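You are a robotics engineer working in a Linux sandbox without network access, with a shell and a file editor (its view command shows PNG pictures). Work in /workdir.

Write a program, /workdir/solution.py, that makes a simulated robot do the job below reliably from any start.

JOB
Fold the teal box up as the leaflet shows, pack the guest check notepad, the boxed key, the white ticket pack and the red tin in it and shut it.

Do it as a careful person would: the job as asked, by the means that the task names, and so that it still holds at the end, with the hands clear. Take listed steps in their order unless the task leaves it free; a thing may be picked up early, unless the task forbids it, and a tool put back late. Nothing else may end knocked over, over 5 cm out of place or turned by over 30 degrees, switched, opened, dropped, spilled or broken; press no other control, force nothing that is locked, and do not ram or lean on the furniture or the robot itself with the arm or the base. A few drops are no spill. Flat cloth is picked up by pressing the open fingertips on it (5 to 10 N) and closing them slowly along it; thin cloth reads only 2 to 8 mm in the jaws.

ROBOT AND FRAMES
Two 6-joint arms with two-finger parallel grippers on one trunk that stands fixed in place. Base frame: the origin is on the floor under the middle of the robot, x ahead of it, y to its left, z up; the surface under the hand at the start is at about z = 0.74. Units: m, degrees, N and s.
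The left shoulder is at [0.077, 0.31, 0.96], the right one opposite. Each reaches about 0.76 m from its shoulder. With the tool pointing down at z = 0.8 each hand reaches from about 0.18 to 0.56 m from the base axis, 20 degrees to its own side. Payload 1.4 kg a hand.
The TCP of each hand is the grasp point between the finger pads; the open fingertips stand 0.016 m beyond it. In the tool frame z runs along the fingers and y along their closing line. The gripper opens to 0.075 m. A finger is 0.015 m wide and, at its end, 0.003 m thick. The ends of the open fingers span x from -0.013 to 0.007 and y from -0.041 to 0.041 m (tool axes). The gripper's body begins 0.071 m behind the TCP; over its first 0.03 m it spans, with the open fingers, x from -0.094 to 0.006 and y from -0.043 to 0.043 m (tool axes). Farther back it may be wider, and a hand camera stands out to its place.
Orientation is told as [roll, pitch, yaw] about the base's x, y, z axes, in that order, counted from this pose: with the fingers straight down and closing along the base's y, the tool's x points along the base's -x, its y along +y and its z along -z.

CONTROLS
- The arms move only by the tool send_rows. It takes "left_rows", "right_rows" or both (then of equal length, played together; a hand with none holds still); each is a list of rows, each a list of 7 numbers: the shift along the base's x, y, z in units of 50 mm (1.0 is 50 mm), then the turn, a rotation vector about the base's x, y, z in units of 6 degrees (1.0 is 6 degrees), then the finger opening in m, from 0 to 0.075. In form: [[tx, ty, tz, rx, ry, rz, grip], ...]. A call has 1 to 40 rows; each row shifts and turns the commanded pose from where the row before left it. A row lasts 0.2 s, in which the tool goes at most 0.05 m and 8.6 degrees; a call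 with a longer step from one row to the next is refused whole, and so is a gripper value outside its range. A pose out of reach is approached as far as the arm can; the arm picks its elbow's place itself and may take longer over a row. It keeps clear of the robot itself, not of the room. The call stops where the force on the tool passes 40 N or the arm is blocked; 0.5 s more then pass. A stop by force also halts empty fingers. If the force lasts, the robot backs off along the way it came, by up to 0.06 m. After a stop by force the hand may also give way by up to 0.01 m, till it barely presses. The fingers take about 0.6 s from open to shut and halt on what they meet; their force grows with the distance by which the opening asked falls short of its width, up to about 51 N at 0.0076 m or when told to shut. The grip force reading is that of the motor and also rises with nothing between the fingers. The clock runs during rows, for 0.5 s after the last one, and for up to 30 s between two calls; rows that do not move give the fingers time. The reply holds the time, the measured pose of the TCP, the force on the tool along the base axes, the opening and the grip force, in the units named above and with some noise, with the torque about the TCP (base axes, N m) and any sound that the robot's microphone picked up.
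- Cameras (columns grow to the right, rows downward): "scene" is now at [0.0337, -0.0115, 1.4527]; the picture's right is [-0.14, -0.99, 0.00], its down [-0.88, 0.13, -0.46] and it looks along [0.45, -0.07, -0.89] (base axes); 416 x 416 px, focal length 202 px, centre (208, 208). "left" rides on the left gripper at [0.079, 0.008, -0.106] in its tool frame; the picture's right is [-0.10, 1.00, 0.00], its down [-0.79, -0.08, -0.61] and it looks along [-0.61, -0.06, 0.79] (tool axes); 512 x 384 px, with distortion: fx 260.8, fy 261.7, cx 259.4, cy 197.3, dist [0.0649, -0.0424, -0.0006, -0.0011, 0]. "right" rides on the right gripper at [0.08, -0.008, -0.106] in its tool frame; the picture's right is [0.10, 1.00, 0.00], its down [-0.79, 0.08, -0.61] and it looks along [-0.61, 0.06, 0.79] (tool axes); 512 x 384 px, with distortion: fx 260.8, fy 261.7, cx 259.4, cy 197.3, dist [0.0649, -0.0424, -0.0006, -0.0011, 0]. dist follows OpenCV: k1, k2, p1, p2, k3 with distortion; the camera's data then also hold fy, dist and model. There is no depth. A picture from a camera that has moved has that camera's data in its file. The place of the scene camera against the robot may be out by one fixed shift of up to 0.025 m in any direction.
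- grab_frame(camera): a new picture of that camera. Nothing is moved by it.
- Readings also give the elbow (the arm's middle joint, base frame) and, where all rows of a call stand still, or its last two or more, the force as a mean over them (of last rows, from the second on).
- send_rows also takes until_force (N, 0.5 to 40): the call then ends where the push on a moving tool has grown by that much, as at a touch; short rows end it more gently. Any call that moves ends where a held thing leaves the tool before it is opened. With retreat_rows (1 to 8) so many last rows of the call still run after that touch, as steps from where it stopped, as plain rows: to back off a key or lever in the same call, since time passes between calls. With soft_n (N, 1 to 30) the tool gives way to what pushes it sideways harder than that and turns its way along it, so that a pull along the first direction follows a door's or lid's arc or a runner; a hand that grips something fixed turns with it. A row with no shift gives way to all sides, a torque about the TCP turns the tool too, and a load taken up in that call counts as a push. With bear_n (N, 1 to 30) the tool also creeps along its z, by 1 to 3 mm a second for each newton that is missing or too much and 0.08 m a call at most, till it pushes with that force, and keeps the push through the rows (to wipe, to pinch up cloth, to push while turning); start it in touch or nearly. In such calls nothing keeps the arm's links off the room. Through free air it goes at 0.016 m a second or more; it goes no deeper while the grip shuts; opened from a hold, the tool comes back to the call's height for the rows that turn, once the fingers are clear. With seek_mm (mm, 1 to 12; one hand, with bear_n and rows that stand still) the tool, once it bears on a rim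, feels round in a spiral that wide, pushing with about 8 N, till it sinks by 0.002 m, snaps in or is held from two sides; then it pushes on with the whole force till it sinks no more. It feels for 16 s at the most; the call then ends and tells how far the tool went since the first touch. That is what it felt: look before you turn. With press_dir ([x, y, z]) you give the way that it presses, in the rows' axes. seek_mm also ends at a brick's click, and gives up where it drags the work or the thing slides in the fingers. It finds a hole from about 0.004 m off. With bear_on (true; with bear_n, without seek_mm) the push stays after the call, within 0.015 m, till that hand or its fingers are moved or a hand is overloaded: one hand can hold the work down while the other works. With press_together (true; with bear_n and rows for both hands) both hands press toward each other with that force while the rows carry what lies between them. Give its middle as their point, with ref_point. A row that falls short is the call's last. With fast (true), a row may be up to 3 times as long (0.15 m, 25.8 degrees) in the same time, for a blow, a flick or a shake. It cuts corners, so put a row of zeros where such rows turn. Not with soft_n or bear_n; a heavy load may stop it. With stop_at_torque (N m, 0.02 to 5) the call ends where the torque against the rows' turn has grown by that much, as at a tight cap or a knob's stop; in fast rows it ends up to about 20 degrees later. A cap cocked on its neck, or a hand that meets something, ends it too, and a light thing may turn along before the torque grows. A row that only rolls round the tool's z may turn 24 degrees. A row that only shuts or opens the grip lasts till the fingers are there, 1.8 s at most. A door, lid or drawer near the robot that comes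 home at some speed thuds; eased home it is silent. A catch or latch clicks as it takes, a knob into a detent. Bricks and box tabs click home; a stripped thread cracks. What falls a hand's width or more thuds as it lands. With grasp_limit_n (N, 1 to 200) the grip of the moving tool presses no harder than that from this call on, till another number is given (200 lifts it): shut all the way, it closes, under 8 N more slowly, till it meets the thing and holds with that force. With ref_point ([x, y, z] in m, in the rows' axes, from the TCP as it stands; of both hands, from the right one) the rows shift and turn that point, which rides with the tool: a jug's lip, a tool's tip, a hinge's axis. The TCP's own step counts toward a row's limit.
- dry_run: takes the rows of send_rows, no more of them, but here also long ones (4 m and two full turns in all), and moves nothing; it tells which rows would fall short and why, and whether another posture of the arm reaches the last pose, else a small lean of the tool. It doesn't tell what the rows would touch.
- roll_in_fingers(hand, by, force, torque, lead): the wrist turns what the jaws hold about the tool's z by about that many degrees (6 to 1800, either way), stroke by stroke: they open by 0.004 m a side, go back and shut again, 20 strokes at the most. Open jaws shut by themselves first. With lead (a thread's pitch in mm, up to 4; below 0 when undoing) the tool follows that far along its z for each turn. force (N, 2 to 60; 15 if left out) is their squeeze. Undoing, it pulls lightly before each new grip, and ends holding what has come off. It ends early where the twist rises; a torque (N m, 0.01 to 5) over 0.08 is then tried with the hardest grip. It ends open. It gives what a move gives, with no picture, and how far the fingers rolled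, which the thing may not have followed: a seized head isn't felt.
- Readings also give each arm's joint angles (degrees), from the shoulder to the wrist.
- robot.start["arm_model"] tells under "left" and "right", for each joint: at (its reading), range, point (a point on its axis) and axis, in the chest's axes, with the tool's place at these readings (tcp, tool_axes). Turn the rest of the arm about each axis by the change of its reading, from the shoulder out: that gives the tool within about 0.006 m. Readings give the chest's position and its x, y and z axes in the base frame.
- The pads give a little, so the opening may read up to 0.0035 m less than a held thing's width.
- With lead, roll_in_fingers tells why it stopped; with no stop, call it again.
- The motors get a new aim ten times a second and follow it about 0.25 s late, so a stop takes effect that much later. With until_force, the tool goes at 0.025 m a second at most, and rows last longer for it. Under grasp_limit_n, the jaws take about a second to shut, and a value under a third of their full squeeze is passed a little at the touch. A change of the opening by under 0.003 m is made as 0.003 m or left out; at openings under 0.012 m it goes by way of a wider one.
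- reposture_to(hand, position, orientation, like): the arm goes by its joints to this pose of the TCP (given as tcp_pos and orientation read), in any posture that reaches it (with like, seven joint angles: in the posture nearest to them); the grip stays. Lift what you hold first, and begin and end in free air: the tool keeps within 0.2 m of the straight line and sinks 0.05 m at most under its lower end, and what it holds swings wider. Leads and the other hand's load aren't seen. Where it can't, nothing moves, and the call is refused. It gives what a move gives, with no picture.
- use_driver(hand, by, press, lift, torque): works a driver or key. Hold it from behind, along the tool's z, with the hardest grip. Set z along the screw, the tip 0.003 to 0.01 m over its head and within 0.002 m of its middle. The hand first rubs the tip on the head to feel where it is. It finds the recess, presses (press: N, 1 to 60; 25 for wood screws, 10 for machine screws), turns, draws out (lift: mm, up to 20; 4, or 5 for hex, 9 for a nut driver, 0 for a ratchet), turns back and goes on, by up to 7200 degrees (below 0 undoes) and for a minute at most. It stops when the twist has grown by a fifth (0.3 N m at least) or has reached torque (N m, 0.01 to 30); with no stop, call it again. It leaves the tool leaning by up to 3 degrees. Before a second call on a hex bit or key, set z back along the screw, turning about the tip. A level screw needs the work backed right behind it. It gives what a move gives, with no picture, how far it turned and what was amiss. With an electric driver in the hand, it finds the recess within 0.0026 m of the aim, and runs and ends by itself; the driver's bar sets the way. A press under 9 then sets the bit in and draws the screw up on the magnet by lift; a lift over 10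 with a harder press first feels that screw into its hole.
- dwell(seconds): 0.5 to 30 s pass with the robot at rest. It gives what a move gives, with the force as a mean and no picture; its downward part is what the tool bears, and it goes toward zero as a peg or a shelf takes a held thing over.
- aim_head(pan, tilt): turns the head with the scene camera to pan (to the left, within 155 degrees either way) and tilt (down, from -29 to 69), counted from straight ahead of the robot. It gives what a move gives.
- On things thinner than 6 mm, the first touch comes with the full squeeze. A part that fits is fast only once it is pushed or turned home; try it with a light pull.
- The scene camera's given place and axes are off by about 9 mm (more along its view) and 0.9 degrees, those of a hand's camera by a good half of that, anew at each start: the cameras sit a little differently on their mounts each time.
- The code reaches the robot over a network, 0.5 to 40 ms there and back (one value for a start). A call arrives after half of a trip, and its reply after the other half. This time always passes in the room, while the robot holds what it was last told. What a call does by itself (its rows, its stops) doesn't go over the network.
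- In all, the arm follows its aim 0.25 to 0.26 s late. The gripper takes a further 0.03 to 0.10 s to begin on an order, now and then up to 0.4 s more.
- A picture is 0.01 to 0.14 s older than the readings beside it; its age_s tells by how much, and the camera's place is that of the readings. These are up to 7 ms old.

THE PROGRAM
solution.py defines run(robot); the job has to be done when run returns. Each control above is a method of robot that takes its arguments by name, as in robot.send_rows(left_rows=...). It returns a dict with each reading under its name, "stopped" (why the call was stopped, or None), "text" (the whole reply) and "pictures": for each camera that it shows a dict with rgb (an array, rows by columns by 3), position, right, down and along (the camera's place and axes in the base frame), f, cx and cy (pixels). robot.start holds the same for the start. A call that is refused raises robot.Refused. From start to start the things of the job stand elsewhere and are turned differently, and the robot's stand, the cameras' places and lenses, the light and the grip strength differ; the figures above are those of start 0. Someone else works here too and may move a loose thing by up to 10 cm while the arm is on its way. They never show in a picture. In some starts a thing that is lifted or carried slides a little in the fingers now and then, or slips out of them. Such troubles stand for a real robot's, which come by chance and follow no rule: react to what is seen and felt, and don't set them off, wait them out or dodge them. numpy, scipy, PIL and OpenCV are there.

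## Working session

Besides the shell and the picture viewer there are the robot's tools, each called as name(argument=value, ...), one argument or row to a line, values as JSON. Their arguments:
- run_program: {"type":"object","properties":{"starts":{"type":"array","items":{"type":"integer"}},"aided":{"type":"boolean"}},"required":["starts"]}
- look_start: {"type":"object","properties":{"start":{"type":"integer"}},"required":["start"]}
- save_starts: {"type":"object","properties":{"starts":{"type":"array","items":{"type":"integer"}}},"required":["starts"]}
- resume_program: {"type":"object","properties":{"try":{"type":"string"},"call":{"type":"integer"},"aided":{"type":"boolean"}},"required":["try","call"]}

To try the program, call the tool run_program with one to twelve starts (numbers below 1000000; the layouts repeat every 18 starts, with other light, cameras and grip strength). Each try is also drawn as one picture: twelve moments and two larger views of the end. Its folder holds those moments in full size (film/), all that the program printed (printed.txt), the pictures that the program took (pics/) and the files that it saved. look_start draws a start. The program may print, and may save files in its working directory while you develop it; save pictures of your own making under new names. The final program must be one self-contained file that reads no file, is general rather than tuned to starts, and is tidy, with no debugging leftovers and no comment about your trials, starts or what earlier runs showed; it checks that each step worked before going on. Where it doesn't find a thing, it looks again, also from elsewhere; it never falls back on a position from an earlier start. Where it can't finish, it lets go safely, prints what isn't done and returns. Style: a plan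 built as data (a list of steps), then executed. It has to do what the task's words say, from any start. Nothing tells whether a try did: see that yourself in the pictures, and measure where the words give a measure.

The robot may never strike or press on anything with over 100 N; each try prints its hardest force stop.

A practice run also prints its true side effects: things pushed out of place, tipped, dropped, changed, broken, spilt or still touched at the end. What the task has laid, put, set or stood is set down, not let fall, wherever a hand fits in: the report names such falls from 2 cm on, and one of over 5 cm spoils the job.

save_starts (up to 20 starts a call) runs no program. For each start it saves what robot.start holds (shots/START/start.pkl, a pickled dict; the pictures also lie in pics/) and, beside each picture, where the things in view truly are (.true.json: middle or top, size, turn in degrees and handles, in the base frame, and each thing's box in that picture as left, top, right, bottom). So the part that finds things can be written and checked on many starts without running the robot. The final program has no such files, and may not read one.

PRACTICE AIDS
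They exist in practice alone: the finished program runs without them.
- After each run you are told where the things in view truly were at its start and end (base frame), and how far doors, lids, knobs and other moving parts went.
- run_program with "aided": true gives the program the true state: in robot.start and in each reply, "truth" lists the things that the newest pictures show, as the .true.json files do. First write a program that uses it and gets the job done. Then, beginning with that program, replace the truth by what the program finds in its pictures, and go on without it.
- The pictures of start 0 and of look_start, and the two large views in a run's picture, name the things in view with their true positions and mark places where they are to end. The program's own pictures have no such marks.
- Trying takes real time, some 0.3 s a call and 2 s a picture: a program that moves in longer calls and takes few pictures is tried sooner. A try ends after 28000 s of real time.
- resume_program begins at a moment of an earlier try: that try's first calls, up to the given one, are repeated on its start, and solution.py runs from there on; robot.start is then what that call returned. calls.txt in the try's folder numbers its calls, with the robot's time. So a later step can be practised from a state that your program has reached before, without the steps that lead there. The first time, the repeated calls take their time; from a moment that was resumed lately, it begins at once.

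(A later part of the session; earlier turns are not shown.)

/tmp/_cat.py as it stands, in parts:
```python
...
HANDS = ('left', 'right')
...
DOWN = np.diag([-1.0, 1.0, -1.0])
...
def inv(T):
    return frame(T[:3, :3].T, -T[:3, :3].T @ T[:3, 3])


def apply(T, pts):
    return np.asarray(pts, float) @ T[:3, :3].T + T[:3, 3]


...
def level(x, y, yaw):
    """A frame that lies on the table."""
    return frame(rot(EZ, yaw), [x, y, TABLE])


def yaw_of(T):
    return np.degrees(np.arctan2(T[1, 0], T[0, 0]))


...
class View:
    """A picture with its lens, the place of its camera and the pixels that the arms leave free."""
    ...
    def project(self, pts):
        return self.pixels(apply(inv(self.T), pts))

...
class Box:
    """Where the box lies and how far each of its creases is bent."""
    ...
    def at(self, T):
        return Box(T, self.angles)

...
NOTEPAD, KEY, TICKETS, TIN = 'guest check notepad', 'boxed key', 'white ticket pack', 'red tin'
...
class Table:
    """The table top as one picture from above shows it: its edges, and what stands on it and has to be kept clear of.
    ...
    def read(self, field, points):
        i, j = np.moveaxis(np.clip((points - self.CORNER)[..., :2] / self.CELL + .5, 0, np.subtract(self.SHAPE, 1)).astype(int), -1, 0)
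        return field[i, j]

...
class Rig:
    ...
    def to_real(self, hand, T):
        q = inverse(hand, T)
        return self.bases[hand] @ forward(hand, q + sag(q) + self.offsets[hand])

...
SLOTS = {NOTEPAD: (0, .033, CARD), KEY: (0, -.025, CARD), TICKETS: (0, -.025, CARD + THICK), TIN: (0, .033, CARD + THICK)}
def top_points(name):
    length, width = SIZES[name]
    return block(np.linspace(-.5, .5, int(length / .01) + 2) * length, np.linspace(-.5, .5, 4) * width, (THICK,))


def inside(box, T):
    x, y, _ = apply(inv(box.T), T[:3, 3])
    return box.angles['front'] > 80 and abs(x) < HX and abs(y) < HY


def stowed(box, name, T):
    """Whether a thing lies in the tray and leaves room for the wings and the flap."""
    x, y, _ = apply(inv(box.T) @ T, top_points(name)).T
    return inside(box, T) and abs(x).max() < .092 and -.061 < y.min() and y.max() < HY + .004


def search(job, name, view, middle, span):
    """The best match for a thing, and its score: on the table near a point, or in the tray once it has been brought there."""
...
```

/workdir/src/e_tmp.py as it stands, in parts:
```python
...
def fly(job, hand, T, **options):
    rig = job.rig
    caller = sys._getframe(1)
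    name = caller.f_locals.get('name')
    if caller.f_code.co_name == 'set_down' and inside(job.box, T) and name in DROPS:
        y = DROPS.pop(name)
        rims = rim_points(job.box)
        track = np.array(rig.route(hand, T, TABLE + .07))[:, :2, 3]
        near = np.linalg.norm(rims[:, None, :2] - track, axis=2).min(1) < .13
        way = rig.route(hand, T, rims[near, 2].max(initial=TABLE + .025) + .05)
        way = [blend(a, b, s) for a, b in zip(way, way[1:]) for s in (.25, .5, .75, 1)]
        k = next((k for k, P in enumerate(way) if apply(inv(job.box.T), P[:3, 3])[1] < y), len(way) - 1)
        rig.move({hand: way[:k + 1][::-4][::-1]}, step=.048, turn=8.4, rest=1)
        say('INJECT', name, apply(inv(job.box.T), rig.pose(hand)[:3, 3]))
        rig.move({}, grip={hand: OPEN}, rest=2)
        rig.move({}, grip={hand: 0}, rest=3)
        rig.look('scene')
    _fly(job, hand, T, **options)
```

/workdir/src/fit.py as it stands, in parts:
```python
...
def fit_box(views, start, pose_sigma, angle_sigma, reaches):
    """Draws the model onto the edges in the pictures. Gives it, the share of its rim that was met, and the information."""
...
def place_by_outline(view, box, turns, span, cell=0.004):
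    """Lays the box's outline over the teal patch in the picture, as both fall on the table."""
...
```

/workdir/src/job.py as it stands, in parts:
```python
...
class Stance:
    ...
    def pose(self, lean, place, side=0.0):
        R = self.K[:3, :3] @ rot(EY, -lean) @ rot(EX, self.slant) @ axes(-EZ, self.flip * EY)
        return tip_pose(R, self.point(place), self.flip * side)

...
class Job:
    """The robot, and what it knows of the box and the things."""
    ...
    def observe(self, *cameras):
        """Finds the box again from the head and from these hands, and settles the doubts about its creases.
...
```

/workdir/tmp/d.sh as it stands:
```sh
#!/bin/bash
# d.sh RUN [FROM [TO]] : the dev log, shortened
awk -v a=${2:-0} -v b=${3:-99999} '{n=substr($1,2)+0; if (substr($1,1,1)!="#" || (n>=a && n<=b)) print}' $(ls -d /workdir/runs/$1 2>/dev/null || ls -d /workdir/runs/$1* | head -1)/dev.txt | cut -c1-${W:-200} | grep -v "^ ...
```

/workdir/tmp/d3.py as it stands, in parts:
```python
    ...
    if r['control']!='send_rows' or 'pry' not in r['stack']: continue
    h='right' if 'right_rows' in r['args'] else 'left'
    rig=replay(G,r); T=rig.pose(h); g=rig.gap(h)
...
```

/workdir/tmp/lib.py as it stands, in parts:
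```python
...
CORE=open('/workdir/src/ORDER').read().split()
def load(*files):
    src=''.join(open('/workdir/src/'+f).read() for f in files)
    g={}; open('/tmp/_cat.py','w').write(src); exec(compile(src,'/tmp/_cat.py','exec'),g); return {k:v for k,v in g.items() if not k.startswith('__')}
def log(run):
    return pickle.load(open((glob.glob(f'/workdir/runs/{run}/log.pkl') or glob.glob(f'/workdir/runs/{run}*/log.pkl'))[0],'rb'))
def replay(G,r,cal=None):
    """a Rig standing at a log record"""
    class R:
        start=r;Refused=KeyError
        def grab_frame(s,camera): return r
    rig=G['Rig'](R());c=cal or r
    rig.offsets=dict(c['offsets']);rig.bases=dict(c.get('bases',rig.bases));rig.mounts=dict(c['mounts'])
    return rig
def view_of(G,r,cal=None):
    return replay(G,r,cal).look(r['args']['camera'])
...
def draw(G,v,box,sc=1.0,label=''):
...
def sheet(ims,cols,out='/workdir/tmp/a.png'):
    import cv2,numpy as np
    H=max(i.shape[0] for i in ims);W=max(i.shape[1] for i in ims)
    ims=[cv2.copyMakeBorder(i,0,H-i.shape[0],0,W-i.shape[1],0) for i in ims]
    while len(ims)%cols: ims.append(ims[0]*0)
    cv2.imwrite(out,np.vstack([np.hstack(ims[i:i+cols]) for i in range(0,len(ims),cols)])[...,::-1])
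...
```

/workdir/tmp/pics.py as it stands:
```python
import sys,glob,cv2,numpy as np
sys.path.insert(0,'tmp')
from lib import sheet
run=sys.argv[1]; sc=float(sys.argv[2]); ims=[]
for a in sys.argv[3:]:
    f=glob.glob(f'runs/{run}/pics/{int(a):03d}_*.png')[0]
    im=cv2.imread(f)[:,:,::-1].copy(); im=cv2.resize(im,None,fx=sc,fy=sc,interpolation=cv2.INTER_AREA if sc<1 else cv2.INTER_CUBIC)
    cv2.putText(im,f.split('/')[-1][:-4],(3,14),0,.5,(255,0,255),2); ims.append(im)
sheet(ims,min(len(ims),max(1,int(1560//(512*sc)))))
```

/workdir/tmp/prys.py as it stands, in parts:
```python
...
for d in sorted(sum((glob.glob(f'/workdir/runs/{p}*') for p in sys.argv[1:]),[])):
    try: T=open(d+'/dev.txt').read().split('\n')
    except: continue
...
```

```bash
cd /workdir && cat > tmp/off.py <<'E'
import sys,glob,json,cv2,numpy as np
sys.path.insert(0,'tmp')
from lib import *
G=load(*CORE); G['note']=lambda *a:None; G['trace']=lambda *a:None; globals().update(G)
np.set_printoptions(precision=3,suppress=True,linewidth=200)
def setup(dev):
    global L,A,M
    L=log(dev); A=L[-2]['after']; M={}
    for r in L:
        if r['control']=='grab_frame' and r['args']['camera'] in HANDS:
            c=r['args']['camera']; v=view_of(G,r); M[c]=inv(v.tool)@v.told
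            if len(M)==2: break
    return A
def pic(run,n):
    f=glob.glob(f'runs/{run}/pics/{n:03d}_*.png')[0]; j=json.load(open(f[:-3]+'json')) if glob.glob(f[:-3]+'json') else None
    j['rgb']=cv2.imread(f)[:,:,::-1].copy(); return f.split('_')[-1][:-4],j
def view(run,n,hand_n=None,gap=.045):
    c,p=pic(run,n); r=dict(L[-1]); r['pictures']={c:p}
    for k in [n,hand_n]:
        if k is None: continue
        h,q=pic(run,k)
        if h in HANDS:
            T=View(q).T@inv(M[h]); r[h+'_tcp_pos']=T[:3,3]; r[h+'_orientation']=Rot.from_matrix(T[:3,:3]@DOWN).as_euler('xyz',degrees=True); r[h+'_finger_gap']=gap
    r['args']=dict(camera=c)
    return view_of(G,r,A)
E
cat > tmp/t1.py <<'E'
import sys; sys.path.insert(0,'tmp')
import off
from off import *
A=setup('094_start1046'); run='093_start1046'
L=off.L
a=[r['after'] for r in L if r.get('after',{}).get('step')==14][3]
box=Box(*a['box']); print(box.T[:3,3],yaw_of(box.T),box.angles)
for s,h,gap in ((654,None,0),(663,664,.038)):
    vs=[view(run,s,h,gap)]+([view(run,h,None,gap)] if h else [])
    b0=place_by_outline(vs[0],box,range(-12,13,3),.08)[0]
    sigma = {n: 3 if abs(angle) > 3 else .5 for n, angle in box.angles.items()}
    b,share=fit_box(vs,b0,(.015, .015, .0015, .4, .4, 5), sigma, (20, 14, 10, 7, 5, 4, 3, 3))[:2]
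    print(s,b.T[:3,3],yaw_of(b.T),share); box=box.at(level(*b.T[:2,3],yaw_of(b.T)))
v=view(run,670,None,.047)
class J: pass
job=J(); job.rig=J(); t=Table.__new__(Table); vars(t).update(A['table']); job.rig.table=t; job.mats=A['mats']; job.box=box; job.brought={KEY,NOTEPAD}
G['note']=lambda *a:print([(T[:3,3],yaw_of(T),s) for T,s in a[-1]])
search.__globals__['note']=G['note']
T,s=search(job,KEY,v,box.T[:3,3],.12)
print(inv(box.T)@T,s,stowed(box,KEY,T)); P=apply(inv(box.T)@T,top_points(KEY)); print(P.min(0),P.max(0))
im=draw(G,v,box,1.5)
for p in v.project(apply(T,top_points(KEY))): cv2.circle(im,tuple(int(x*1.5) for x in p),2,(0,255,0),-1)
sheet([im,draw(G,vs[1],box,1.5)],2)
E
python3 tmp/t1.py
```

```text
[ 0.422 -0.327  0.74 ] 25.037039112797547 {'front': 90, 'top': 88, 'inner': 92, 'back': 27.25, 'lid': 0.0, 'flap': 61.010000000000005, 'side-': 89, 'wing-': 92, 'front ear-': 90, 'back ear-': 90.855, 'side+': 89, 'wing+': 92, 'front ear+': 90, 'back ear+': 90.855}
654 [ 0.426 -0.333  0.74 ] 24.279199908252235 0.5725190839694656
663 [ 0.424 -0.331  0.741] 23.27226648989007 0.5022935779816514
[(array([ 0.543, -0.199,  0.74 ]), np.float64(66.0), np.float64(0.3145078122615814)), (array([ 0.417, -0.361,  0.742]), np.float64(22.0), np.float64(1.0905110239982605))]
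[[ 1.     0.022  0.    -0.019]
 [-0.022  1.     0.    -0.025]
 [ 0.     0.     1.     0.002]
 [ 0.     0.     0.     1.   ]] 1.0905110239982605 False
[-0.092 -0.045  0.018] [ 0.055 -0.004  0.018]
```

View /workdir/tmp/a.png

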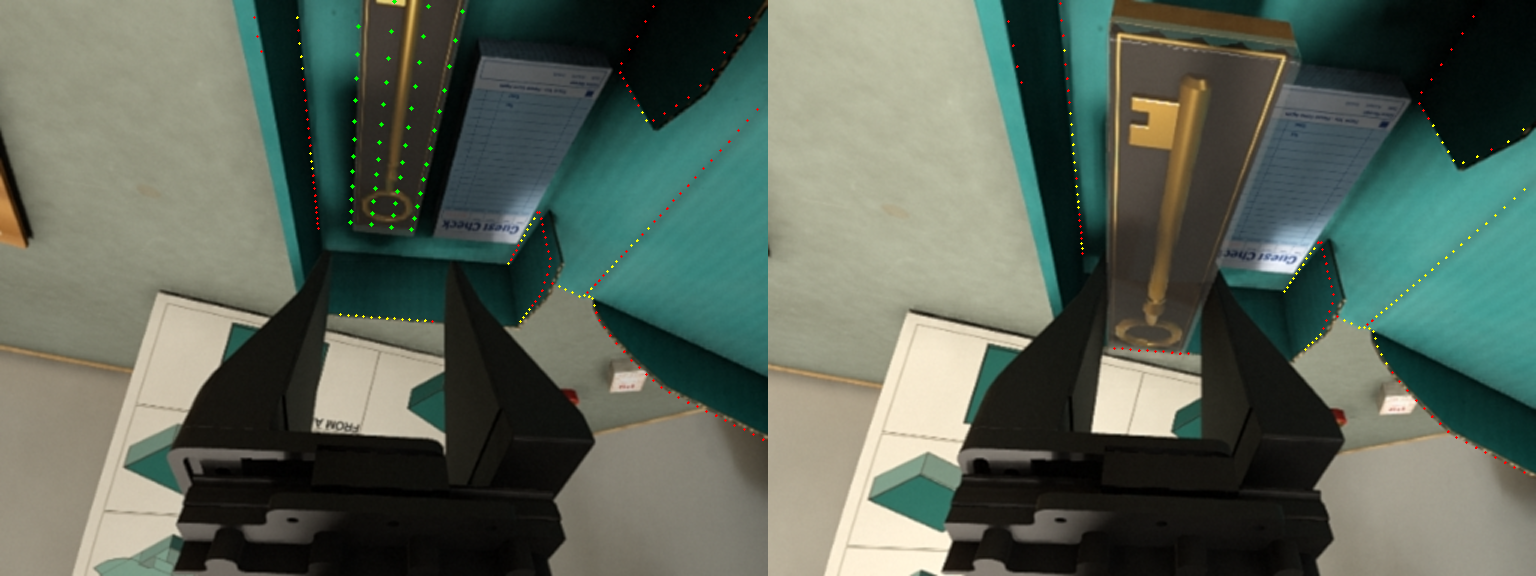

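```bash
cd /workdir && python3 tmp/pics.py 093_start1046 .75 696 698 705 706 709 711 718 719 721 729 730 732; sed -n 50,80p src/plan.py; cat src/body.py
```

```text
ATTEMPTS = 4


def carry_out(job, step, arguments):
    """Does a step. After a failure the hands let go, the box is looked at anew and the step is tried again."""
    for attempt in range(ATTEMPTS):
        try:
            if attempt:
                let_go(job)
            if attempt and job.mats:
                job.observe()
            return step(job, *arguments)
        except (Failed, ValueError) as failure:
            note('failed', job, failure)
            if attempt == ATTEMPTS - 1:
                raise
            print(f'Trying again: {failure}.')


def run(robot):
    job = Job(robot)
    for k, (_, step, arguments) in enumerate(PLAN):
        try:
            carry_out(job, step, arguments)
        except Exception as failure:
            print(f'Stopped: {failure}. Not done: ' + '; '.join(what for what, _, _ in PLAN[k:]) + '.')
            with contextlib.suppress(Failed):
                let_go(job)
            return
    print('The box is folded, packed and shut.')


OPEN, TIP = 0.075, 0.016
FINGER_PARTS = 8
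STIFFNESS = np.array([80, 80, 80, 10, 10, 10.0])


def tip_pose(R, point, y=0.0):
    """The tool pose that has the end of the fingers, y off their middle, at a point."""
    return frame(R, np.asarray(point) - R @ np.array([0, y, TIP]))


def block(xs, ys, zs):
    return np.array([[x, y, z] for x in xs for y in ys for z in zs])


def loaded(hand, T, force, spot=(0, 0, TIP)):
    """The pose to ask for so that the soft arm, standing at T, presses there with a spot of its hand."""
    q = inverse(hand, T)
    nudged = apply_all(forward(hand, q + np.vstack([np.zeros(6), .01 * np.eye(6)])), np.array([spot]))[:, 0]
    give = np.degrees((nudged[1:] - nudged[0]) @ force / np.radians(.01) / STIFFNESS)
    depth = np.linalg.norm((nudged[1:] - nudged[0]).T @ give / .01)
    return forward(hand, q + give / max(1, abs(give).max() / 11, depth / .08)) @ inv(forward(hand, q)) @ T


BEAM = block((-.1, .175), (-.45, .45), (.79, .887))
HAND_EXTREMES = np.vstack([[.084, 0, -.122], block((-.005,), (-.043, .043), (-.016,)),
                           block((-.086, 0), (-.055, .055), (-.06,)), block((-.041,), (-.018, .018), (-.171,))])


def off_trunk(hand, T):
    """By how many millimetres the hand keeps off the beam that carries the arms, and off its own shoulder."""
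    x, y, z = np.moveaxis(apply_all(T, HAND_EXTREMES), -1, 0)
    return 1000 * np.minimum(np.maximum(x - .182, z - .887), np.maximum(np.hypot(x - .06, y - .3 * SIDE[hand]) - .088, z - 1.03)).min(-1)


def joint_room(hand, q, spare):
    """By how many degrees joint angles keep within the arm's limits, or by how many millimetres beyond a spare off the robot itself."""
    limits = np.minimum(q - Q_RANGE[:, 0], Q_RANGE[:, 1] - q).min(-1)
    return np.min([limits, 77 - q[..., 0], 197 - q[..., 2] - abs(q[..., 3]), off_trunk(hand, forward(hand, q)) - spare], 0)


def hand_parts(gap):
    """Corners of the convex parts of a hand, in its tool frame."""
    slices = [(.016, -.005, .003), (0, -.016, .0045), (-.025, -.041, .012), (-.05, -.062, .026), (-.069, -.062, .026)]
    fingers = [np.vstack([block((x, .007), (s * gap / 2, s * (gap / 2 + thick)), (z,)) for z, x, thick in pair])
               for s in (-1, 1) for pair in zip(slices, slices[1:])]
    return fingers + [block((-.094, .007), (-.045, .045), (-.069, -.10)), block((-.08, -.008), (-.036, .036), (-.10, -.2)),
                      block((-.01, .075), (-.012, .012), (-.11, -.135)), block((.062, .102), (-.03, .03), (-.095, -.135))]


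def arm_parts(hand, q, gap):
    """Corners of the convex parts of a whole arm, in the base frame."""
    links, (points, _) = link_frames(hand, q), joint_lines(hand)
    shoulder, elbow, wrist, _, hub = (apply(links[j], points[j]) for j in (1, 2, 3, 4, 5))
    motor = apply(links[3], points[4] + [.07, 0, 0])
    ball = np.vstack([np.eye(3), -np.eye(3), block((-.6, .6), (-.6, .6), (-.6, .6))])
    rods = [np.vstack([a + ball * r, b + ball * r])
            for a, b, r in ((shoulder, elbow, .055), (elbow, wrist, .06), (wrist, hub, .05), (hub, motor, .045))]
    return [apply(forward(hand, q), part) for part in hand_parts(gap)] + rods


HAND_OUTLINE = np.vstack([block((0,), (-.04, .04), (TIP,)), block((-.094, .007), (-.045, .045), (-.069,)),
                          block((.102,), (-.03, .03), (-.095, -.135)), block((-.08,), (-.036, .036), (-.2,))])


@functools.lru_cache(None)
def hand_faces(gap):
    return [ConvexHull(part).equations for part in hand_parts(gap)]


def hand_clearance(T, gap, points):
    """About how far the hand keeps from a cloud of points, up to three centimetres."""
    P = apply(inv(T), points)
    P = P[np.linalg.norm(P - [0, 0, -.09], axis=1) < .17]
    return min((P @ E[:, :3].T + E[:, 3]).max(1).min(initial=.03) for E in hand_faces(round(gap, 3)))


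def clear_of(points, poses, gap):
    """By how many millimetres the hand keeps off the points, and its body off the table, in all these poses."""
    return 1000 * min(min(hand_clearance(T, gap, points), apply(T, HAND_OUTLINE[2:])[:, 2].min() - TABLE - .012) for T in poses)


def arms_apart(left_poses, right_poses):
    """For each pose of the left hand, by about how many millimetres that arm keeps off the right one in all its poses."""
    points = np.array([np.vstack(arm_parts('left', q, 0)) for q in inverse('left', np.array(left_poses))])
    faces = [ConvexHull(part).equations for q in inverse('right', np.array(right_poses)) for part in arm_parts('right', q, 0)[FINGER_PARTS:]]
    return 1000 * np.min([(points @ E[:, :3].T + E[:, 3]).max(2).min(1) for E in faces], 0)
```

View /workdir/tmp/a.png

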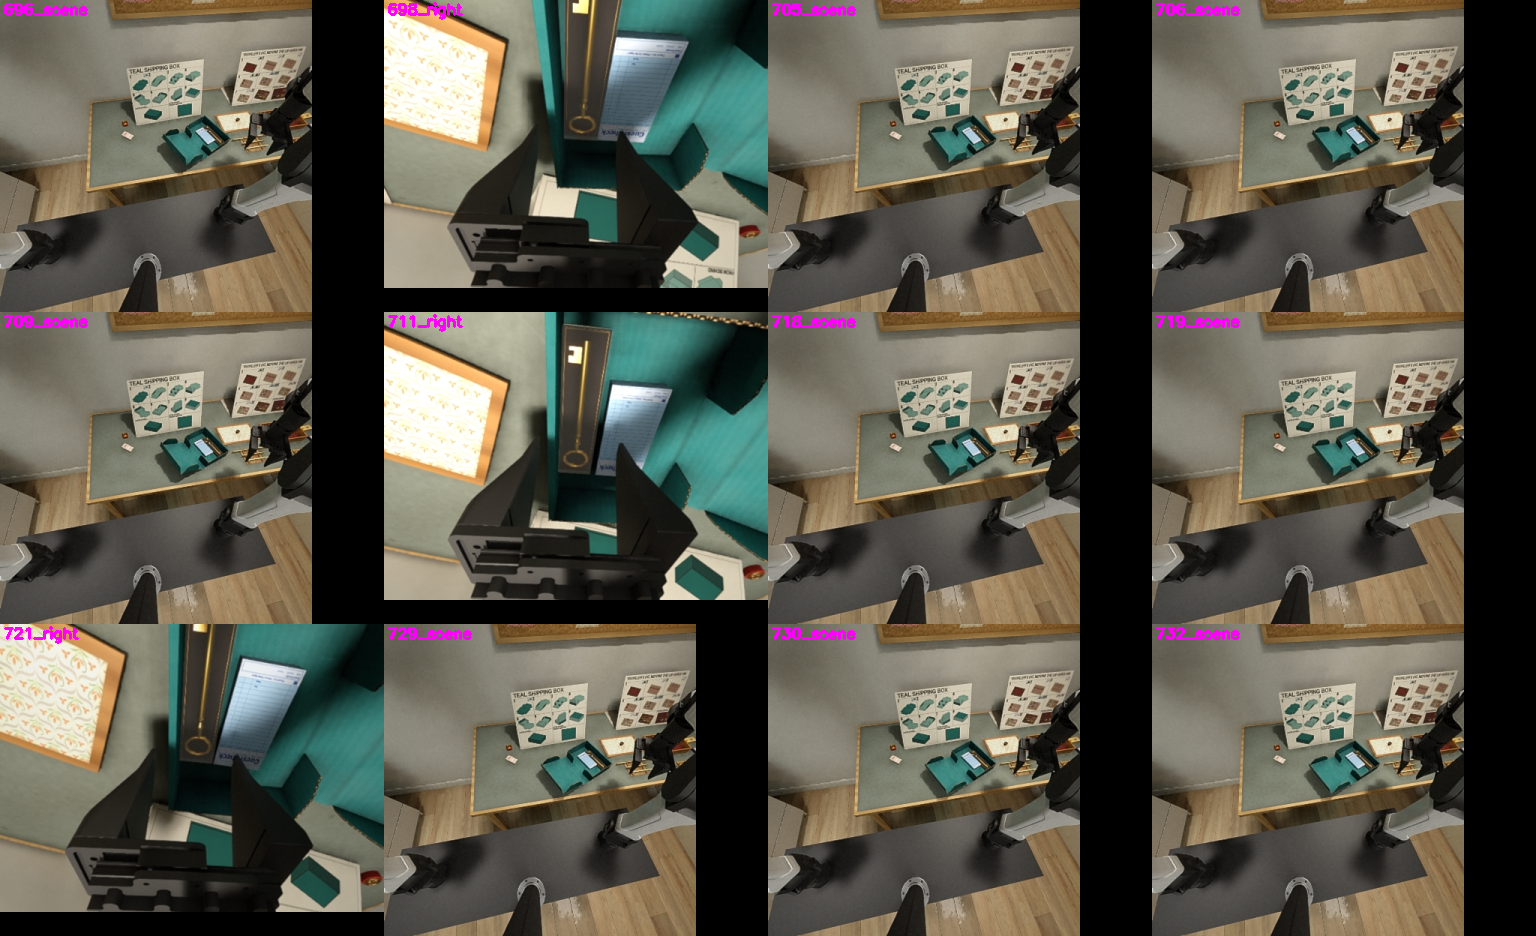

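```bash
cd /workdir && cat > tmp/t2.py <<'E'
import sys; sys.path.insert(0,'tmp')
import off
from off import *
A=setup('094_start1046'); run='093_start1046'
L=off.L
a=[r['after'] for r in L if r.get('after',{}).get('step')==14][3]
box=Box(*a['box'])
class R:
    start=L[-1]
job=Job(R()); job.box=box
def nt(kind,job,*a):
    cams,fits,best=a; print('   ',[round(s,2) for _,s in fits],best,fits[best][0].T[:3,3],round(yaw_of(fits[best][0].T)))
Job.observe.__globals__['note']=nt
ims=[]
for n in (654,696,706,707,708,719,730,731,732):
    v=view(run,n); job.rig.look=lambda c:v
    try: job.observe(); ok=''
    except Failed as e: ok=str(e)
    print(n,ok,job.box.T[:3,3],{k:round(x) for k,x in job.box.angles.items() if abs(x-box.angles[k])>1},{k:round(x) for k,x in job.measured.items() if k in('back','lid','flap')},job.doubts)
    im=draw(G,v,job.box,4,str(n)); ims.append(im[520:1000,760:1280])
sheet(ims,3)
E
python3 tmp/t2.py
```

```text
    [np.float64(0.58)] 0 [ 0.427 -0.333  0.739] 24
654  [ 0.427 -0.333  0.74 ] {} {'back': 25, 'lid': 0, 'flap': 62} ()
    [np.float64(0.55)] 0 [ 0.489 -0.424  0.739] 25
696  [ 0.489 -0.424  0.74 ] {} {'back': 25, 'lid': 0, 'flap': 63} ()
    [np.float64(0.59)] 0 [ 0.495 -0.418  0.74 ] 21
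706  [ 0.495 -0.418  0.74 ] {} {'back': 25, 'lid': 0, 'flap': 62} ()
    [np.float64(0.57)] 0 [ 0.495 -0.418  0.74 ] 21
707  [ 0.495 -0.418  0.74 ] {} {'back': 25, 'lid': 0, 'flap': 62} ()
    [np.float64(0.57)] 0 [ 0.495 -0.418  0.74 ] 21
708  [ 0.495 -0.418  0.74 ] {} {'back': 25, 'lid': 0, 'flap': 62} ()
    [np.float64(0.59)] 0 [ 0.493 -0.416  0.739] 22
719  [ 0.493 -0.416  0.74 ] {} {'back': 25, 'lid': 0, 'flap': 63} ()
    [np.float64(0.37)] 0 [ 0.486 -0.411  0.74 ] 25
    [np.float64(0.37)] 0 [ 0.486 -0.411  0.74 ] 25
    [np.float64(0.4)] 0 [ 0.489 -0.413  0.74 ] 28
730 the box does not look as it should [ 0.493 -0.416  0.74 ] {} {'back': 25, 'lid': 0, 'flap': 63} ()
    [np.float64(0.37)] 0 [ 0.485 -0.41   0.74 ] 25
    [np.float64(0.37)] 0 [ 0.485 -0.41   0.74 ] 25
    [np.float64(0.39)] 0 [ 0.495 -0.411  0.74 ] 28
731 the box does not look as it should [ 0.493 -0.416  0.74 ] {} {'back': 25, 'lid': 0, 'flap': 63} ()
    [np.float64(0.38)] 0 [ 0.484 -0.41   0.74 ] 25
    [np.float64(0.38)] 0 [ 0.484 -0.41   0.74 ] 25
    [np.float64(0.39)] 0 [ 0.49  -0.413  0.74 ] 28
732 the box does not look as it should [ 0.493 -0.416  0.74 ] {} {'back': 25, 'lid': 0, 'flap': 63} ()
```

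View /workdir/tmp/a.png

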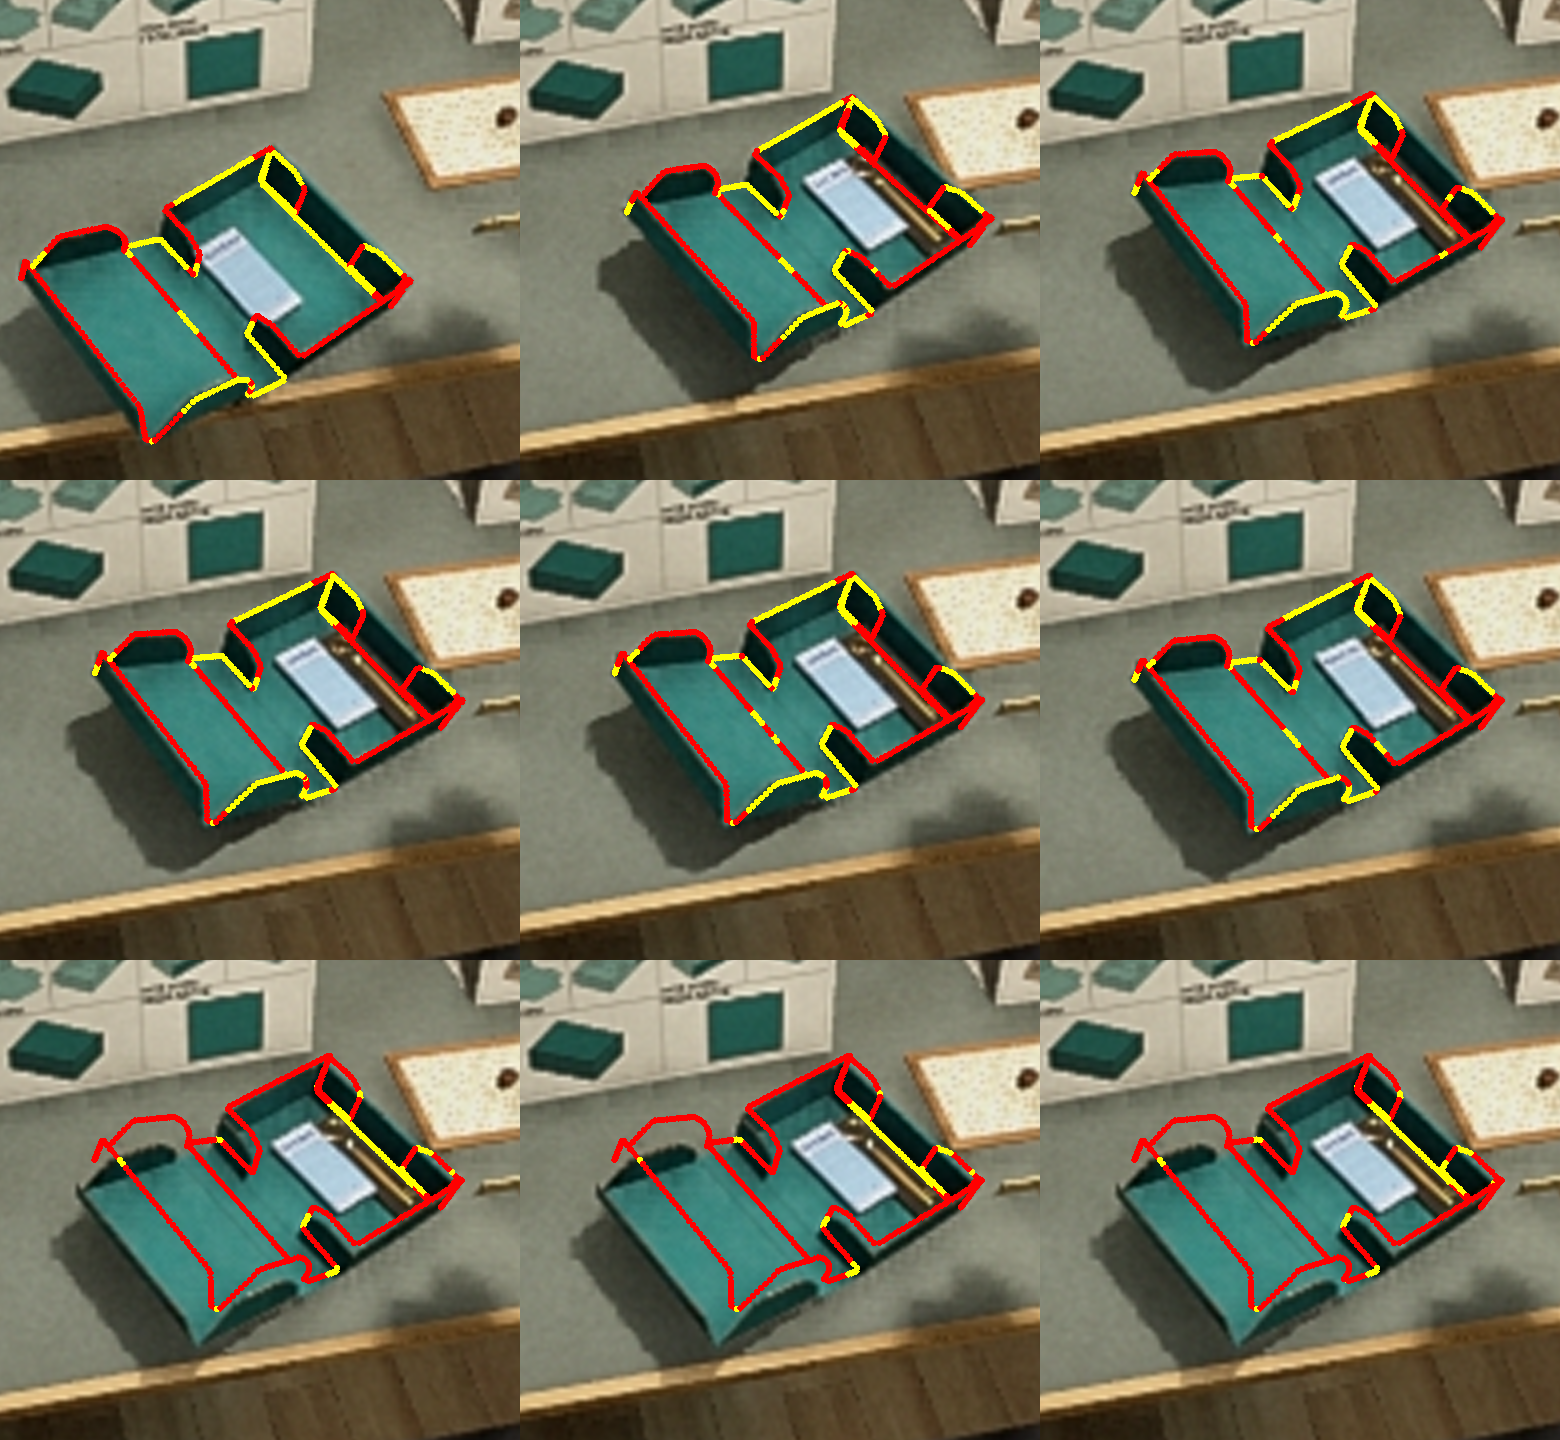

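```bash
cd /workdir && ls runs/093_start1053/pics | grep png | tail -32 | tr '\n' ' '; tail -75 runs/093_start1053/calls.txt | tr '\n' ';'; grep -n "def gauged" -B2 -A22 src/fit.py
```

```text
659_scene.png 660_scene.png 662_left.png 672_left.png 675_right.png 677_scene.png 678_scene.png 680_right.png 686_scene.png 687_right.png 693_right.png 695_scene.png 696_scene.png 698_right.png 705_scene.png 706_right.png 712_right.png 714_scene.png 716_scene.png 718_scene.png 720_left.png 722_left.png 725_right.png 727_right.png 730_scene.png 731_scene.png 733_scene.png 734_right.png 736_scene.png 737_right.png 756_scene.png 757_right.png 652 1116.2 s send_rows;653 1122.1 s send_rows;654 1122.1 s grab_frame;655 1122.1 s grab_frame;656 1123.7 s send_rows;657 1124.6 s send_rows;658 1126.3 s send_rows;659 1127.4 s send_rows;660 1129.1 s send_rows;661 1129.1 s grab_frame;662 1132.4 s send_rows;663 1132.4 s grab_frame;664 1132.6 s grab_frame;665 1140.3 s send_rows;666 1140.3 s grab_frame;667 1141.0 s send_rows;668 1142.1 s send_rows;669 1143.6 s send_rows;670 1146.1 s send_rows;671 1154.7 s send_rows;672 1156.8 s send_rows;673 1156.8 s grab_frame;674 1156.8 s grab_frame;675 1158.4 s send_rows;676 1159.3 s send_rows;677 1161.0 s send_rows;678 1162.1 s send_rows;679 1163.8 s send_rows;680 1163.8 s grab_frame;681 1167.0 s send_rows;682 1167.0 s grab_frame;683 1168.3 s aim_head;684 1168.3 s grab_frame;685 1169.8 s aim_head;686 1169.8 s grab_frame;687 1173.5 s send_rows;688 1173.5 s grab_frame;689 1175.5 s send_rows;690 1175.5 s grab_frame;691 1179.2 s send_rows;692 1182.3 s send_rows;693 1182.3 s grab_frame;694 1184.4 s send_rows;695 1184.4 s grab_frame;696 1187.9 s send_rows;697 1189.1 s aim_head;698 1189.1 s grab_frame;699 1189.3 s grab_frame;700 1193.9 s send_rows;701 1194.0 s grab_frame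;702 1194.0 s grab_frame;703 1201.9 s send_rows;704 1201.9 s grab_frame;705 1202.0 s grab_frame;706 1210.2 s send_rows;707 1211.5 s send_rows;708 1212.8 s send_rows;709 1214.1 s send_rows;710 1215.5 s send_rows;711 1216.8 s send_rows;712 1218.1 s send_rows;713 1219.4 s send_rows;714 1220.7 s send_rows;715 1222.0 s send_rows;716 1223.3 s send_rows;717 1225.2 s send_rows;718 1227.1 s send_rows;719 1242.6 s dwell;720 1245.3 s send_rows;721 1246.0 s send_rows;722 1253.3 s send_rows;723 1263.8 s dwell;724 1263.8 s grab_frame;725 1263.8 s grab_frame;726 1268.0 s send_rows;95-
96-
97:def gauged(views, box, name, angles, lead):
98-    """The box with a crease at that one of these angles which the pictures bear out best, if it leads the present one by so much."""
99-    carried = [n for n in NAMES if name in carried_by(n)]
100-    scores = ndimage.gaussian_filter1d([evidence(views, box.bent({name: angle}), carried) for angle in angles], .7)
101-    return box.bent({name: angles[scores.argmax()]}) if scores.max() > max(evidence(views, box, carried) + lead, 4) else box
102-
103-
104-def twist(x):
105-    return frame(Rot.from_rotvec(x[3:6]).as_matrix(), x[:3])
106-
107-
108-def untwist(T):
109-    return np.r_[T[:3, 3], Rot.from_matrix(T[:3, :3]).as_rotvec()]
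110-
111-
112-def rim_slopes(view, box, k, P, uv, out):
113-    """How the rim points move across their edges with the box's pose and with each crease."""
114-    G = np.stack([((view.project(P + 1e-4 * e) - uv) * out).sum(1) / 1e-4 for e in np.eye(3)], 1)
115-    R = box.T[:3, :3]
116-    bends = [(np.cross(box.frames[n][:3, :3] @ PANELS[n][2], P - apply(box.frames[n], PANELS[n][1])) * G).sum(1) for n in NAMES[1:]]
117-    return np.hstack([G @ R, np.cross(P - box.T[:3, 3], G) @ R, np.column_stack(bends) * RIM_MOVED[k]])
118-
119-
```

```bash
cd /workdir && python3 tmp/pics.py 093_start1053 .75 696 698 705 706 712 714 725 727 730 734 737 757;  W=150 tmp/d.sh 094_start1053 | grep -A32 "STEP 15"
```

```text
#613 STEP 15 pack the white ticket pack t=1017
#615   see (0.465,-0.321,15) shares [0.68]  
#616   spot white ticket pack scene (0.682,0.039,152) 1.41 
#616  choose the white ticket pack left  cost -3.1 room 17 merit 11.4
#618   spot white ticket pack left (0.734,0.040,64) 0.36 
#620   spot white ticket pack scene (0.681,0.038,154) 1.40 
#621   see (0.465,-0.321,15) shares [0.67]  
#621  choose the white ticket pack left  cost -3.1 room 17 merit 11.9
#623   spot white ticket pack left (0.734,0.046,64) 0.36 
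#631   spot white ticket pack scene (0.593,0.185,154) 1.37 
#632   see (0.465,-0.321,15) shares [0.68]  
#632  carry white ticket pack left 20 cost 4.0 room 99 merit 30.3 (0.593,0.185,154) -> (0.410,0.065,120)
#634   spot white ticket pack left (0.587,0.185,156) 0.88 
#644   spot white ticket pack left (0.408,0.065,122) 0.60 
#646   spot white ticket pack scene (0.411,0.065,120) 1.42 
#647   see (0.465,-0.321,15) shares [0.67]  
#647  carry white ticket pack right 0 cost 0.0 room 99 merit 10.6 (0.411,0.065,120) -> (0.472,-0.345,-165)
#649   spot white ticket pack right (0.493,0.041,160) 0.42 
#651   spot white ticket pack scene (0.411,0.065,120) 1.43 
#652   see (0.465,-0.321,15) shares [0.68]  
#652  carry white ticket pack right 0 cost 0.0 room 99 merit 10.6 (0.411,0.065,120) -> (0.471,-0.345,-165)
#654   spot white ticket pack right (0.495,0.041,162) 0.42 
#661   see right (0.466,-0.319,15) shares [0.6]  
#667   spot white ticket pack right (0.586,-0.376,160) 0.28 (0.445,-0.352,16) 0.55 
#669   spot white ticket pack scene (0.742,-0.395,88) 0.69 (0.475,-0.341,16) 1.04 
#671   spot white ticket pack scene (0.742,-0.398,88) 0.27 (0.478,-0.346,16) 1.02 
#673   spot white ticket pack scene (0.742,-0.179,92) 0.66 (0.473,-0.341,16) 1.03 
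#675   spot white ticket pack left (0.735,-0.170,86) 0.60 (0.439,-0.263,-2) 0.70 
#677   spot white ticket pack left (0.702,-0.136,116) 0.49 (0.493,-0.373,114) 0.42 
#680   spot white ticket pack right (0.742,-0.395,96) 0.55 (0.473,-0.341,16) 1.34 
#683   see (0.466,-0.321,15) shares [0.64]  
#683 STEP 16 pack the red tin t=1145
#684   see (0.465,-0.321,15) shares [0.64]  
```

View /workdir/tmp/a.png

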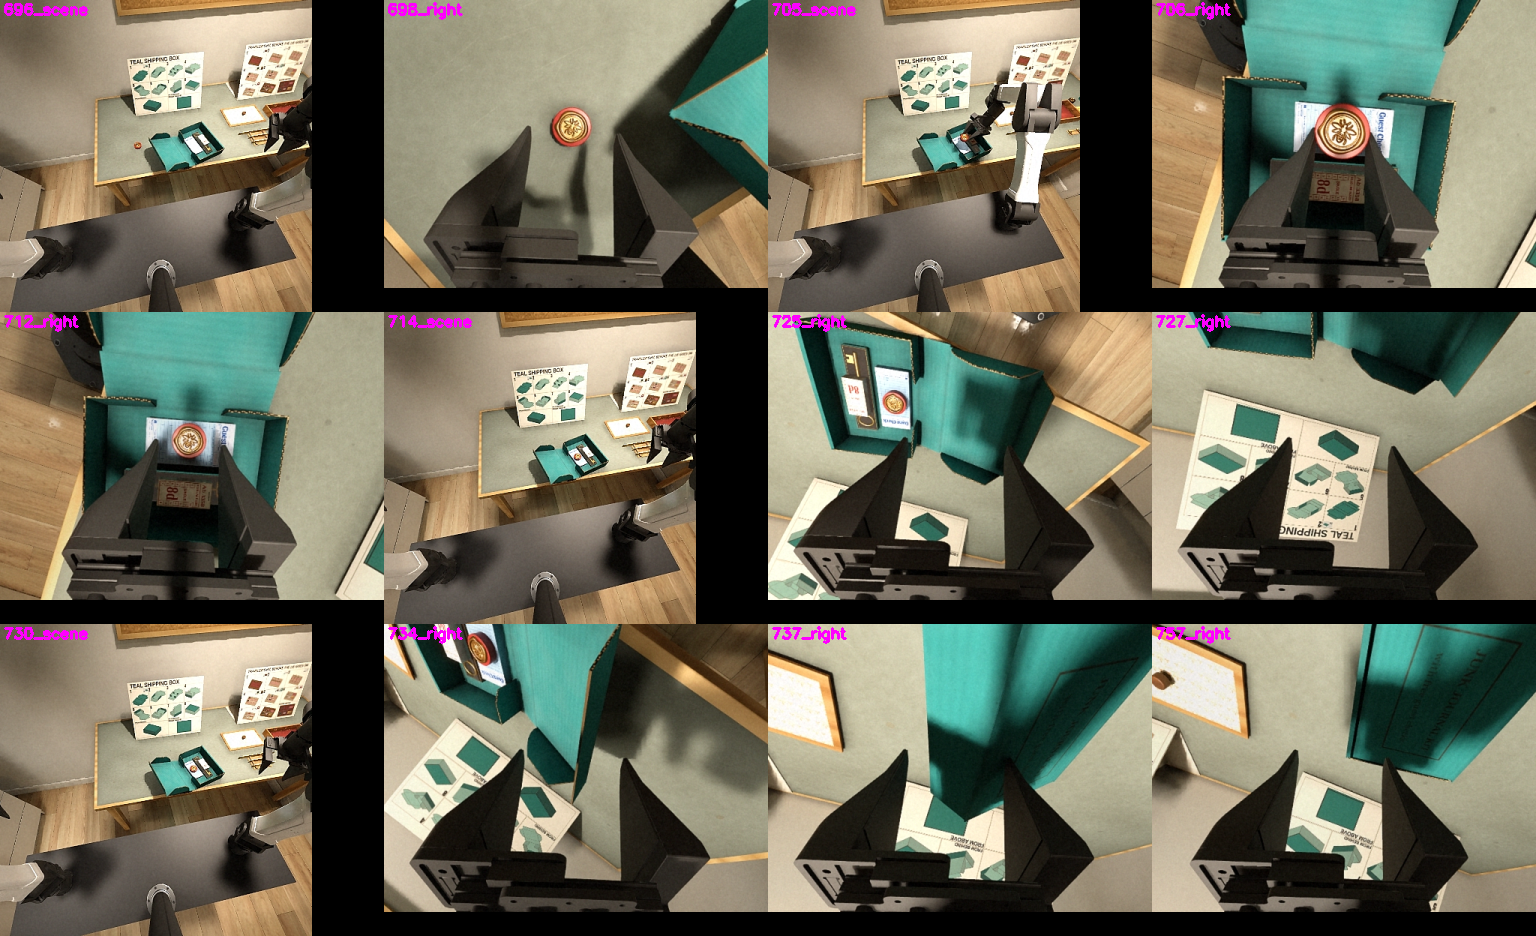

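```bash
cd /workdir && cat > tmp/t3.py <<'E'
import sys,re; sys.path.insert(0,'tmp')
from lib import *
import numpy as np
G=load(*CORE); globals().update(G)
np.set_printoptions(precision=1,suppress=True,linewidth=200)
for d in sorted(glob.glob('runs/089*')+glob.glob('runs/092*')+glob.glob('runs/094*')+glob.glob('runs/086*')):
    L=pickle.load(open(d+'/log.pkl','rb')); txt=open(d+'/dev.txt').read().split('\n')
    out=[]
    for i,r in enumerate(L):
        st=r['stack']
        if r['control']=='send_rows' and 'lower' in st and 'set_down' in st and 'lower' not in L[i+1]['stack']:
            a=r['after']; hand='right' if 'right_rows' in r['args'] else 'left'
            rig=replay(G,r,a); P=rig.pose(hand); tg=rig.to_real(hand,a['aim'][hand])
            c=[l for l in txt if ' carry ' in l and int(l.split()[0][1:])<=i][-1]
            m=re.search(r'carry (.*) (left|right) (-?\d+) cost',c)
            box=Box(*a['box'])
            if not inside(box,P): continue
            nxt=[x for x in L[i:i+6] if 'after' in x and x['control']=='grab_frame']
            T=nxt[0]['after']['things'][m[1]] if nxt else None
            k=next(j for j in range(i,len(L)) if L[j].get('after',{}).get('step',99)>a['step'])
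            T=L[k]['after']['things'][m[1]]; B=Box(*L[k]['after']['box'])
            e=((inv(B.T)@T)[:2,3]-SLOTS[m[1]][:2])*1000
            out.append(f"{m[1].split()[-1][:4]}{int(m[3]):4d} dz{1000*(P[2,3]-tg[2,3])-6:5.1f} e{e[0]:4.0f}{e[1]:3.0f}")
    print(d[5:8],d[-4:],' | '.join(out))
E
python3 tmp/t3.py
```

```text
086 1005 note   0 dz -0.9 e  -3 -1 | key  10 dz -0.0 e  -5  0 | tin   0 dz -0.7 e   2  1
086 1006 note  30 dz -0.1 e   1 -2 | key  30 dz -0.6 e  -4 -0 | pack   0 dz  1.8 e   1 -2 | tin   0 dz  5.3 e  -1  1
086 1010 note   0 dz -0.1 e   2  2 | key   0 dz  0.9 e  -5 -2 | pack  30 dz -0.1 e   0  1 | tin -20 dz  3.5 e   2 -1
086 1011 note   0 dz  0.8 e  -4 -0 | key   0 dz -0.6 e -10 -1 | pack   0 dz  0.5 e -17  1 | tin   0 dz -0.7 e  -2  4
086 1012 note   0 dz -0.5 e  -0 -2 | key  30 dz -1.8 e   7 -1 | pack   0 dz -0.3 e -18 -3 | tin   0 dz -1.3 e  -1 -1
086 1013 note   0 dz  0.2 e  -0 -3 | key -10 dz  1.7 e   4 -5 | pack   0 dz  0.9 e -25 -3 | tin   0 dz -0.3 e  -3 -0
086 1014 note  30 dz -1.3 e  15  2 | key -10 dz -0.2 e   8  1 | pack   0 dz -0.7 e -22  0 | tin  20 dz -0.6 e   0 -0
086 1015 note  30 dz -0.2 e  -3 -0 | key   0 dz  1.5 e  -2 -1 | pack   0 dz  1.3 e  -1 -1 | tin   0 dz -0.2 e   2  3
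086 1016 note   0 dz -0.5 e   0 -1 | key  10 dz -0.4 e  -4 -2 | pack   0 dz  1.0 e  -6  0 | tin   0 dz -0.2 e  -1 -2
086 1017 note  30 dz  4.0 e  10 -3 | key  20 dz  1.4 e  -8 -1 | pack   0 dz -0.2 e  -0  0 | tin  30 dz  0.9 e   1 -1
089 1005 note  10 dz -0.4 e   2  1 | key  10 dz  2.9 e  -6 -1 | pack   0 dz  0.3 e -18 -1 | tin   0 dz -0.8 e   1 -2
089 1018 note  30 dz  0.4 e  12 -4 | key  20 dz -0.5 e  -3 -1 | pack   0 dz  0.5 e -11 -3 | tin -10 dz -0.6 e  -4 -0
089 1019 note   0 dz -1.0 e  -3 -0 | key  30 dz -1.0 e  -8 -1 | pack   0 dz -0.1 e  -2 -1 | tin   0 dz -0.7 e  -1  1
089 1020 note   0 dz  0.1 e  -2  3 | key   0 dz  0.5 e  -3  0 | pack -20 dz  1.6 e   5  1 | tin  30 dz -0.9 e   0 -3
089 1021 note   0 dz -0.3 e  -3  2 | key   0 dz -0.5 e  -1 -0 | pack  20 dz -0.2 e  -3 -1 | tin   0 dz -1.0 e  -2 -0
089 1022 note  30 dz -0.8 e   0 -2 | key   0 dz -0.4 e  -2 -5 | pack   0 dz  0.7 e  -4 -4 | tin  30 dz  0.3 e   0 -5
089 1023 note  30 dz -0.9 e  -4  2 | key  10 dz  0.6 e  -6  1 | pack   0 dz  1.1 e -15  1 | tin   0 dz  0.7 e  -2  3
089 1024 note  30 dz -0.1 e  -4  0 | key  30 dz  0.2 e -10 -2 | pack   0 dz  1.7 e  -7 -3 | tin   0 dz  0.6 e  -3 -1
089 1025 note  30 dz -1.4 e   9 -1 | key  30 dz -1.6 e  -9 -0 | pack   0 dz  4.6 e   0 -1 | tin  30 dz -0.1 e  -2 -3
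089 1026 note  20 dz -0.8 e   2 -1 | key  30 dz -1.1 e  -5 -3 | pack   0 dz  0.2 e   1 -3 | tin   0 dz -1.2 e  -1  1
092 1027 note  10 dz -0.8 e   6  3 | key   0 dz -0.5 e  -9 -0 | pack   0 dz -0.4 e  -5  1 | tin   0 dz -0.4 e   2  4
092 1028 note  20 dz -0.1 e  -2  2 | key  20 dz  1.6 e -17  4 | pack   0 dz  3.1 e  -3  1 | tin -20 dz  3.5 e  -1 13
092 1029 note   0 dz -0.2 e  -3 -1 | key  30 dz -1.2 e -10 -3 | pack   0 dz  4.2 e  -5 -3 | tin   0 dz -0.8 e  -3  0
092 1030 note   0 dz  0.1 e  -2  1 | key  30 dz -2.7 e  -6 -1 | pack   0 dz -1.4 e  -2 -3 | tin   0 dz -2.2 e   2  4
092 1031 note   0 dz  0.6 e   1 -1 | key   0 dz  0.4 e   1 -3 | pack   0 dz  4.2 e   0 -4 | tin   0 dz -0.9 e  -1 -1
092 1032 note  30 dz -1.0 e   1 -3 | key   0 dz -1.5 e   2  0 | pack   0 dz -1.2 e  -1 -0 | tin  30 dz -1.3 e  -2 -5
092 1033 note  30 dz -0.7 e  -2 -1 | key   0 dz -0.2 e  -1 -3 | pack  30 dz  1.0 e  -5 -3 | tin  20 dz -0.3 e  -2 -1
092 1034 note  10 dz -0.3 e  -4  0 | key  10 dz  0.1 e  -6 -1 | pack   0 dz  1.1 e  -2 -1 | tin   0 dz -0.4 e  -2  2
092 1035 note  30 dz  3.7 e   6 -0 | key  20 dz -0.6 e  -6 -1 | pack   0 dz -1.0 e  -1 -3 | tin  30 dz -0.4 e  -2  0
092 1036 note  30 dz -1.1 e   9 -3 | key  20 dz -0.2 e  -9 -2 | pack   0 dz  0.3 e   0 -3 | tin -10 dz -0.1 e  -4 -0
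092 1037 note   0 dz -0.8 e  -1  1 | key  30 dz -1.4 e   2 -4 | pack   0 dz  0.1 e  -2 -2 | tin   0 dz -0.8 e  -1 -1
092 1038 note   0 dz  0.5 e   3  0 | key  30 dz -0.4 e  -1 -5 | pack -20 dz  2.8 e   4 -2 | tin -10 dz  0.0 e   3 -4
094 1046 note  30 dz -2.4 e   1 -1 | key  20 dz -2.5 e  -7  2 | pack   0 dz -1.6 e -17 -0 | tin -30 dz 16.4 e   4 -3
094 1053 note  30 dz -1.0 e  32  1 | key  20 dz -0.3 e  -5 -0 | pack   0 dz -0.0 e   1  1 | tin -30 dz 18.0 e   2  2
```

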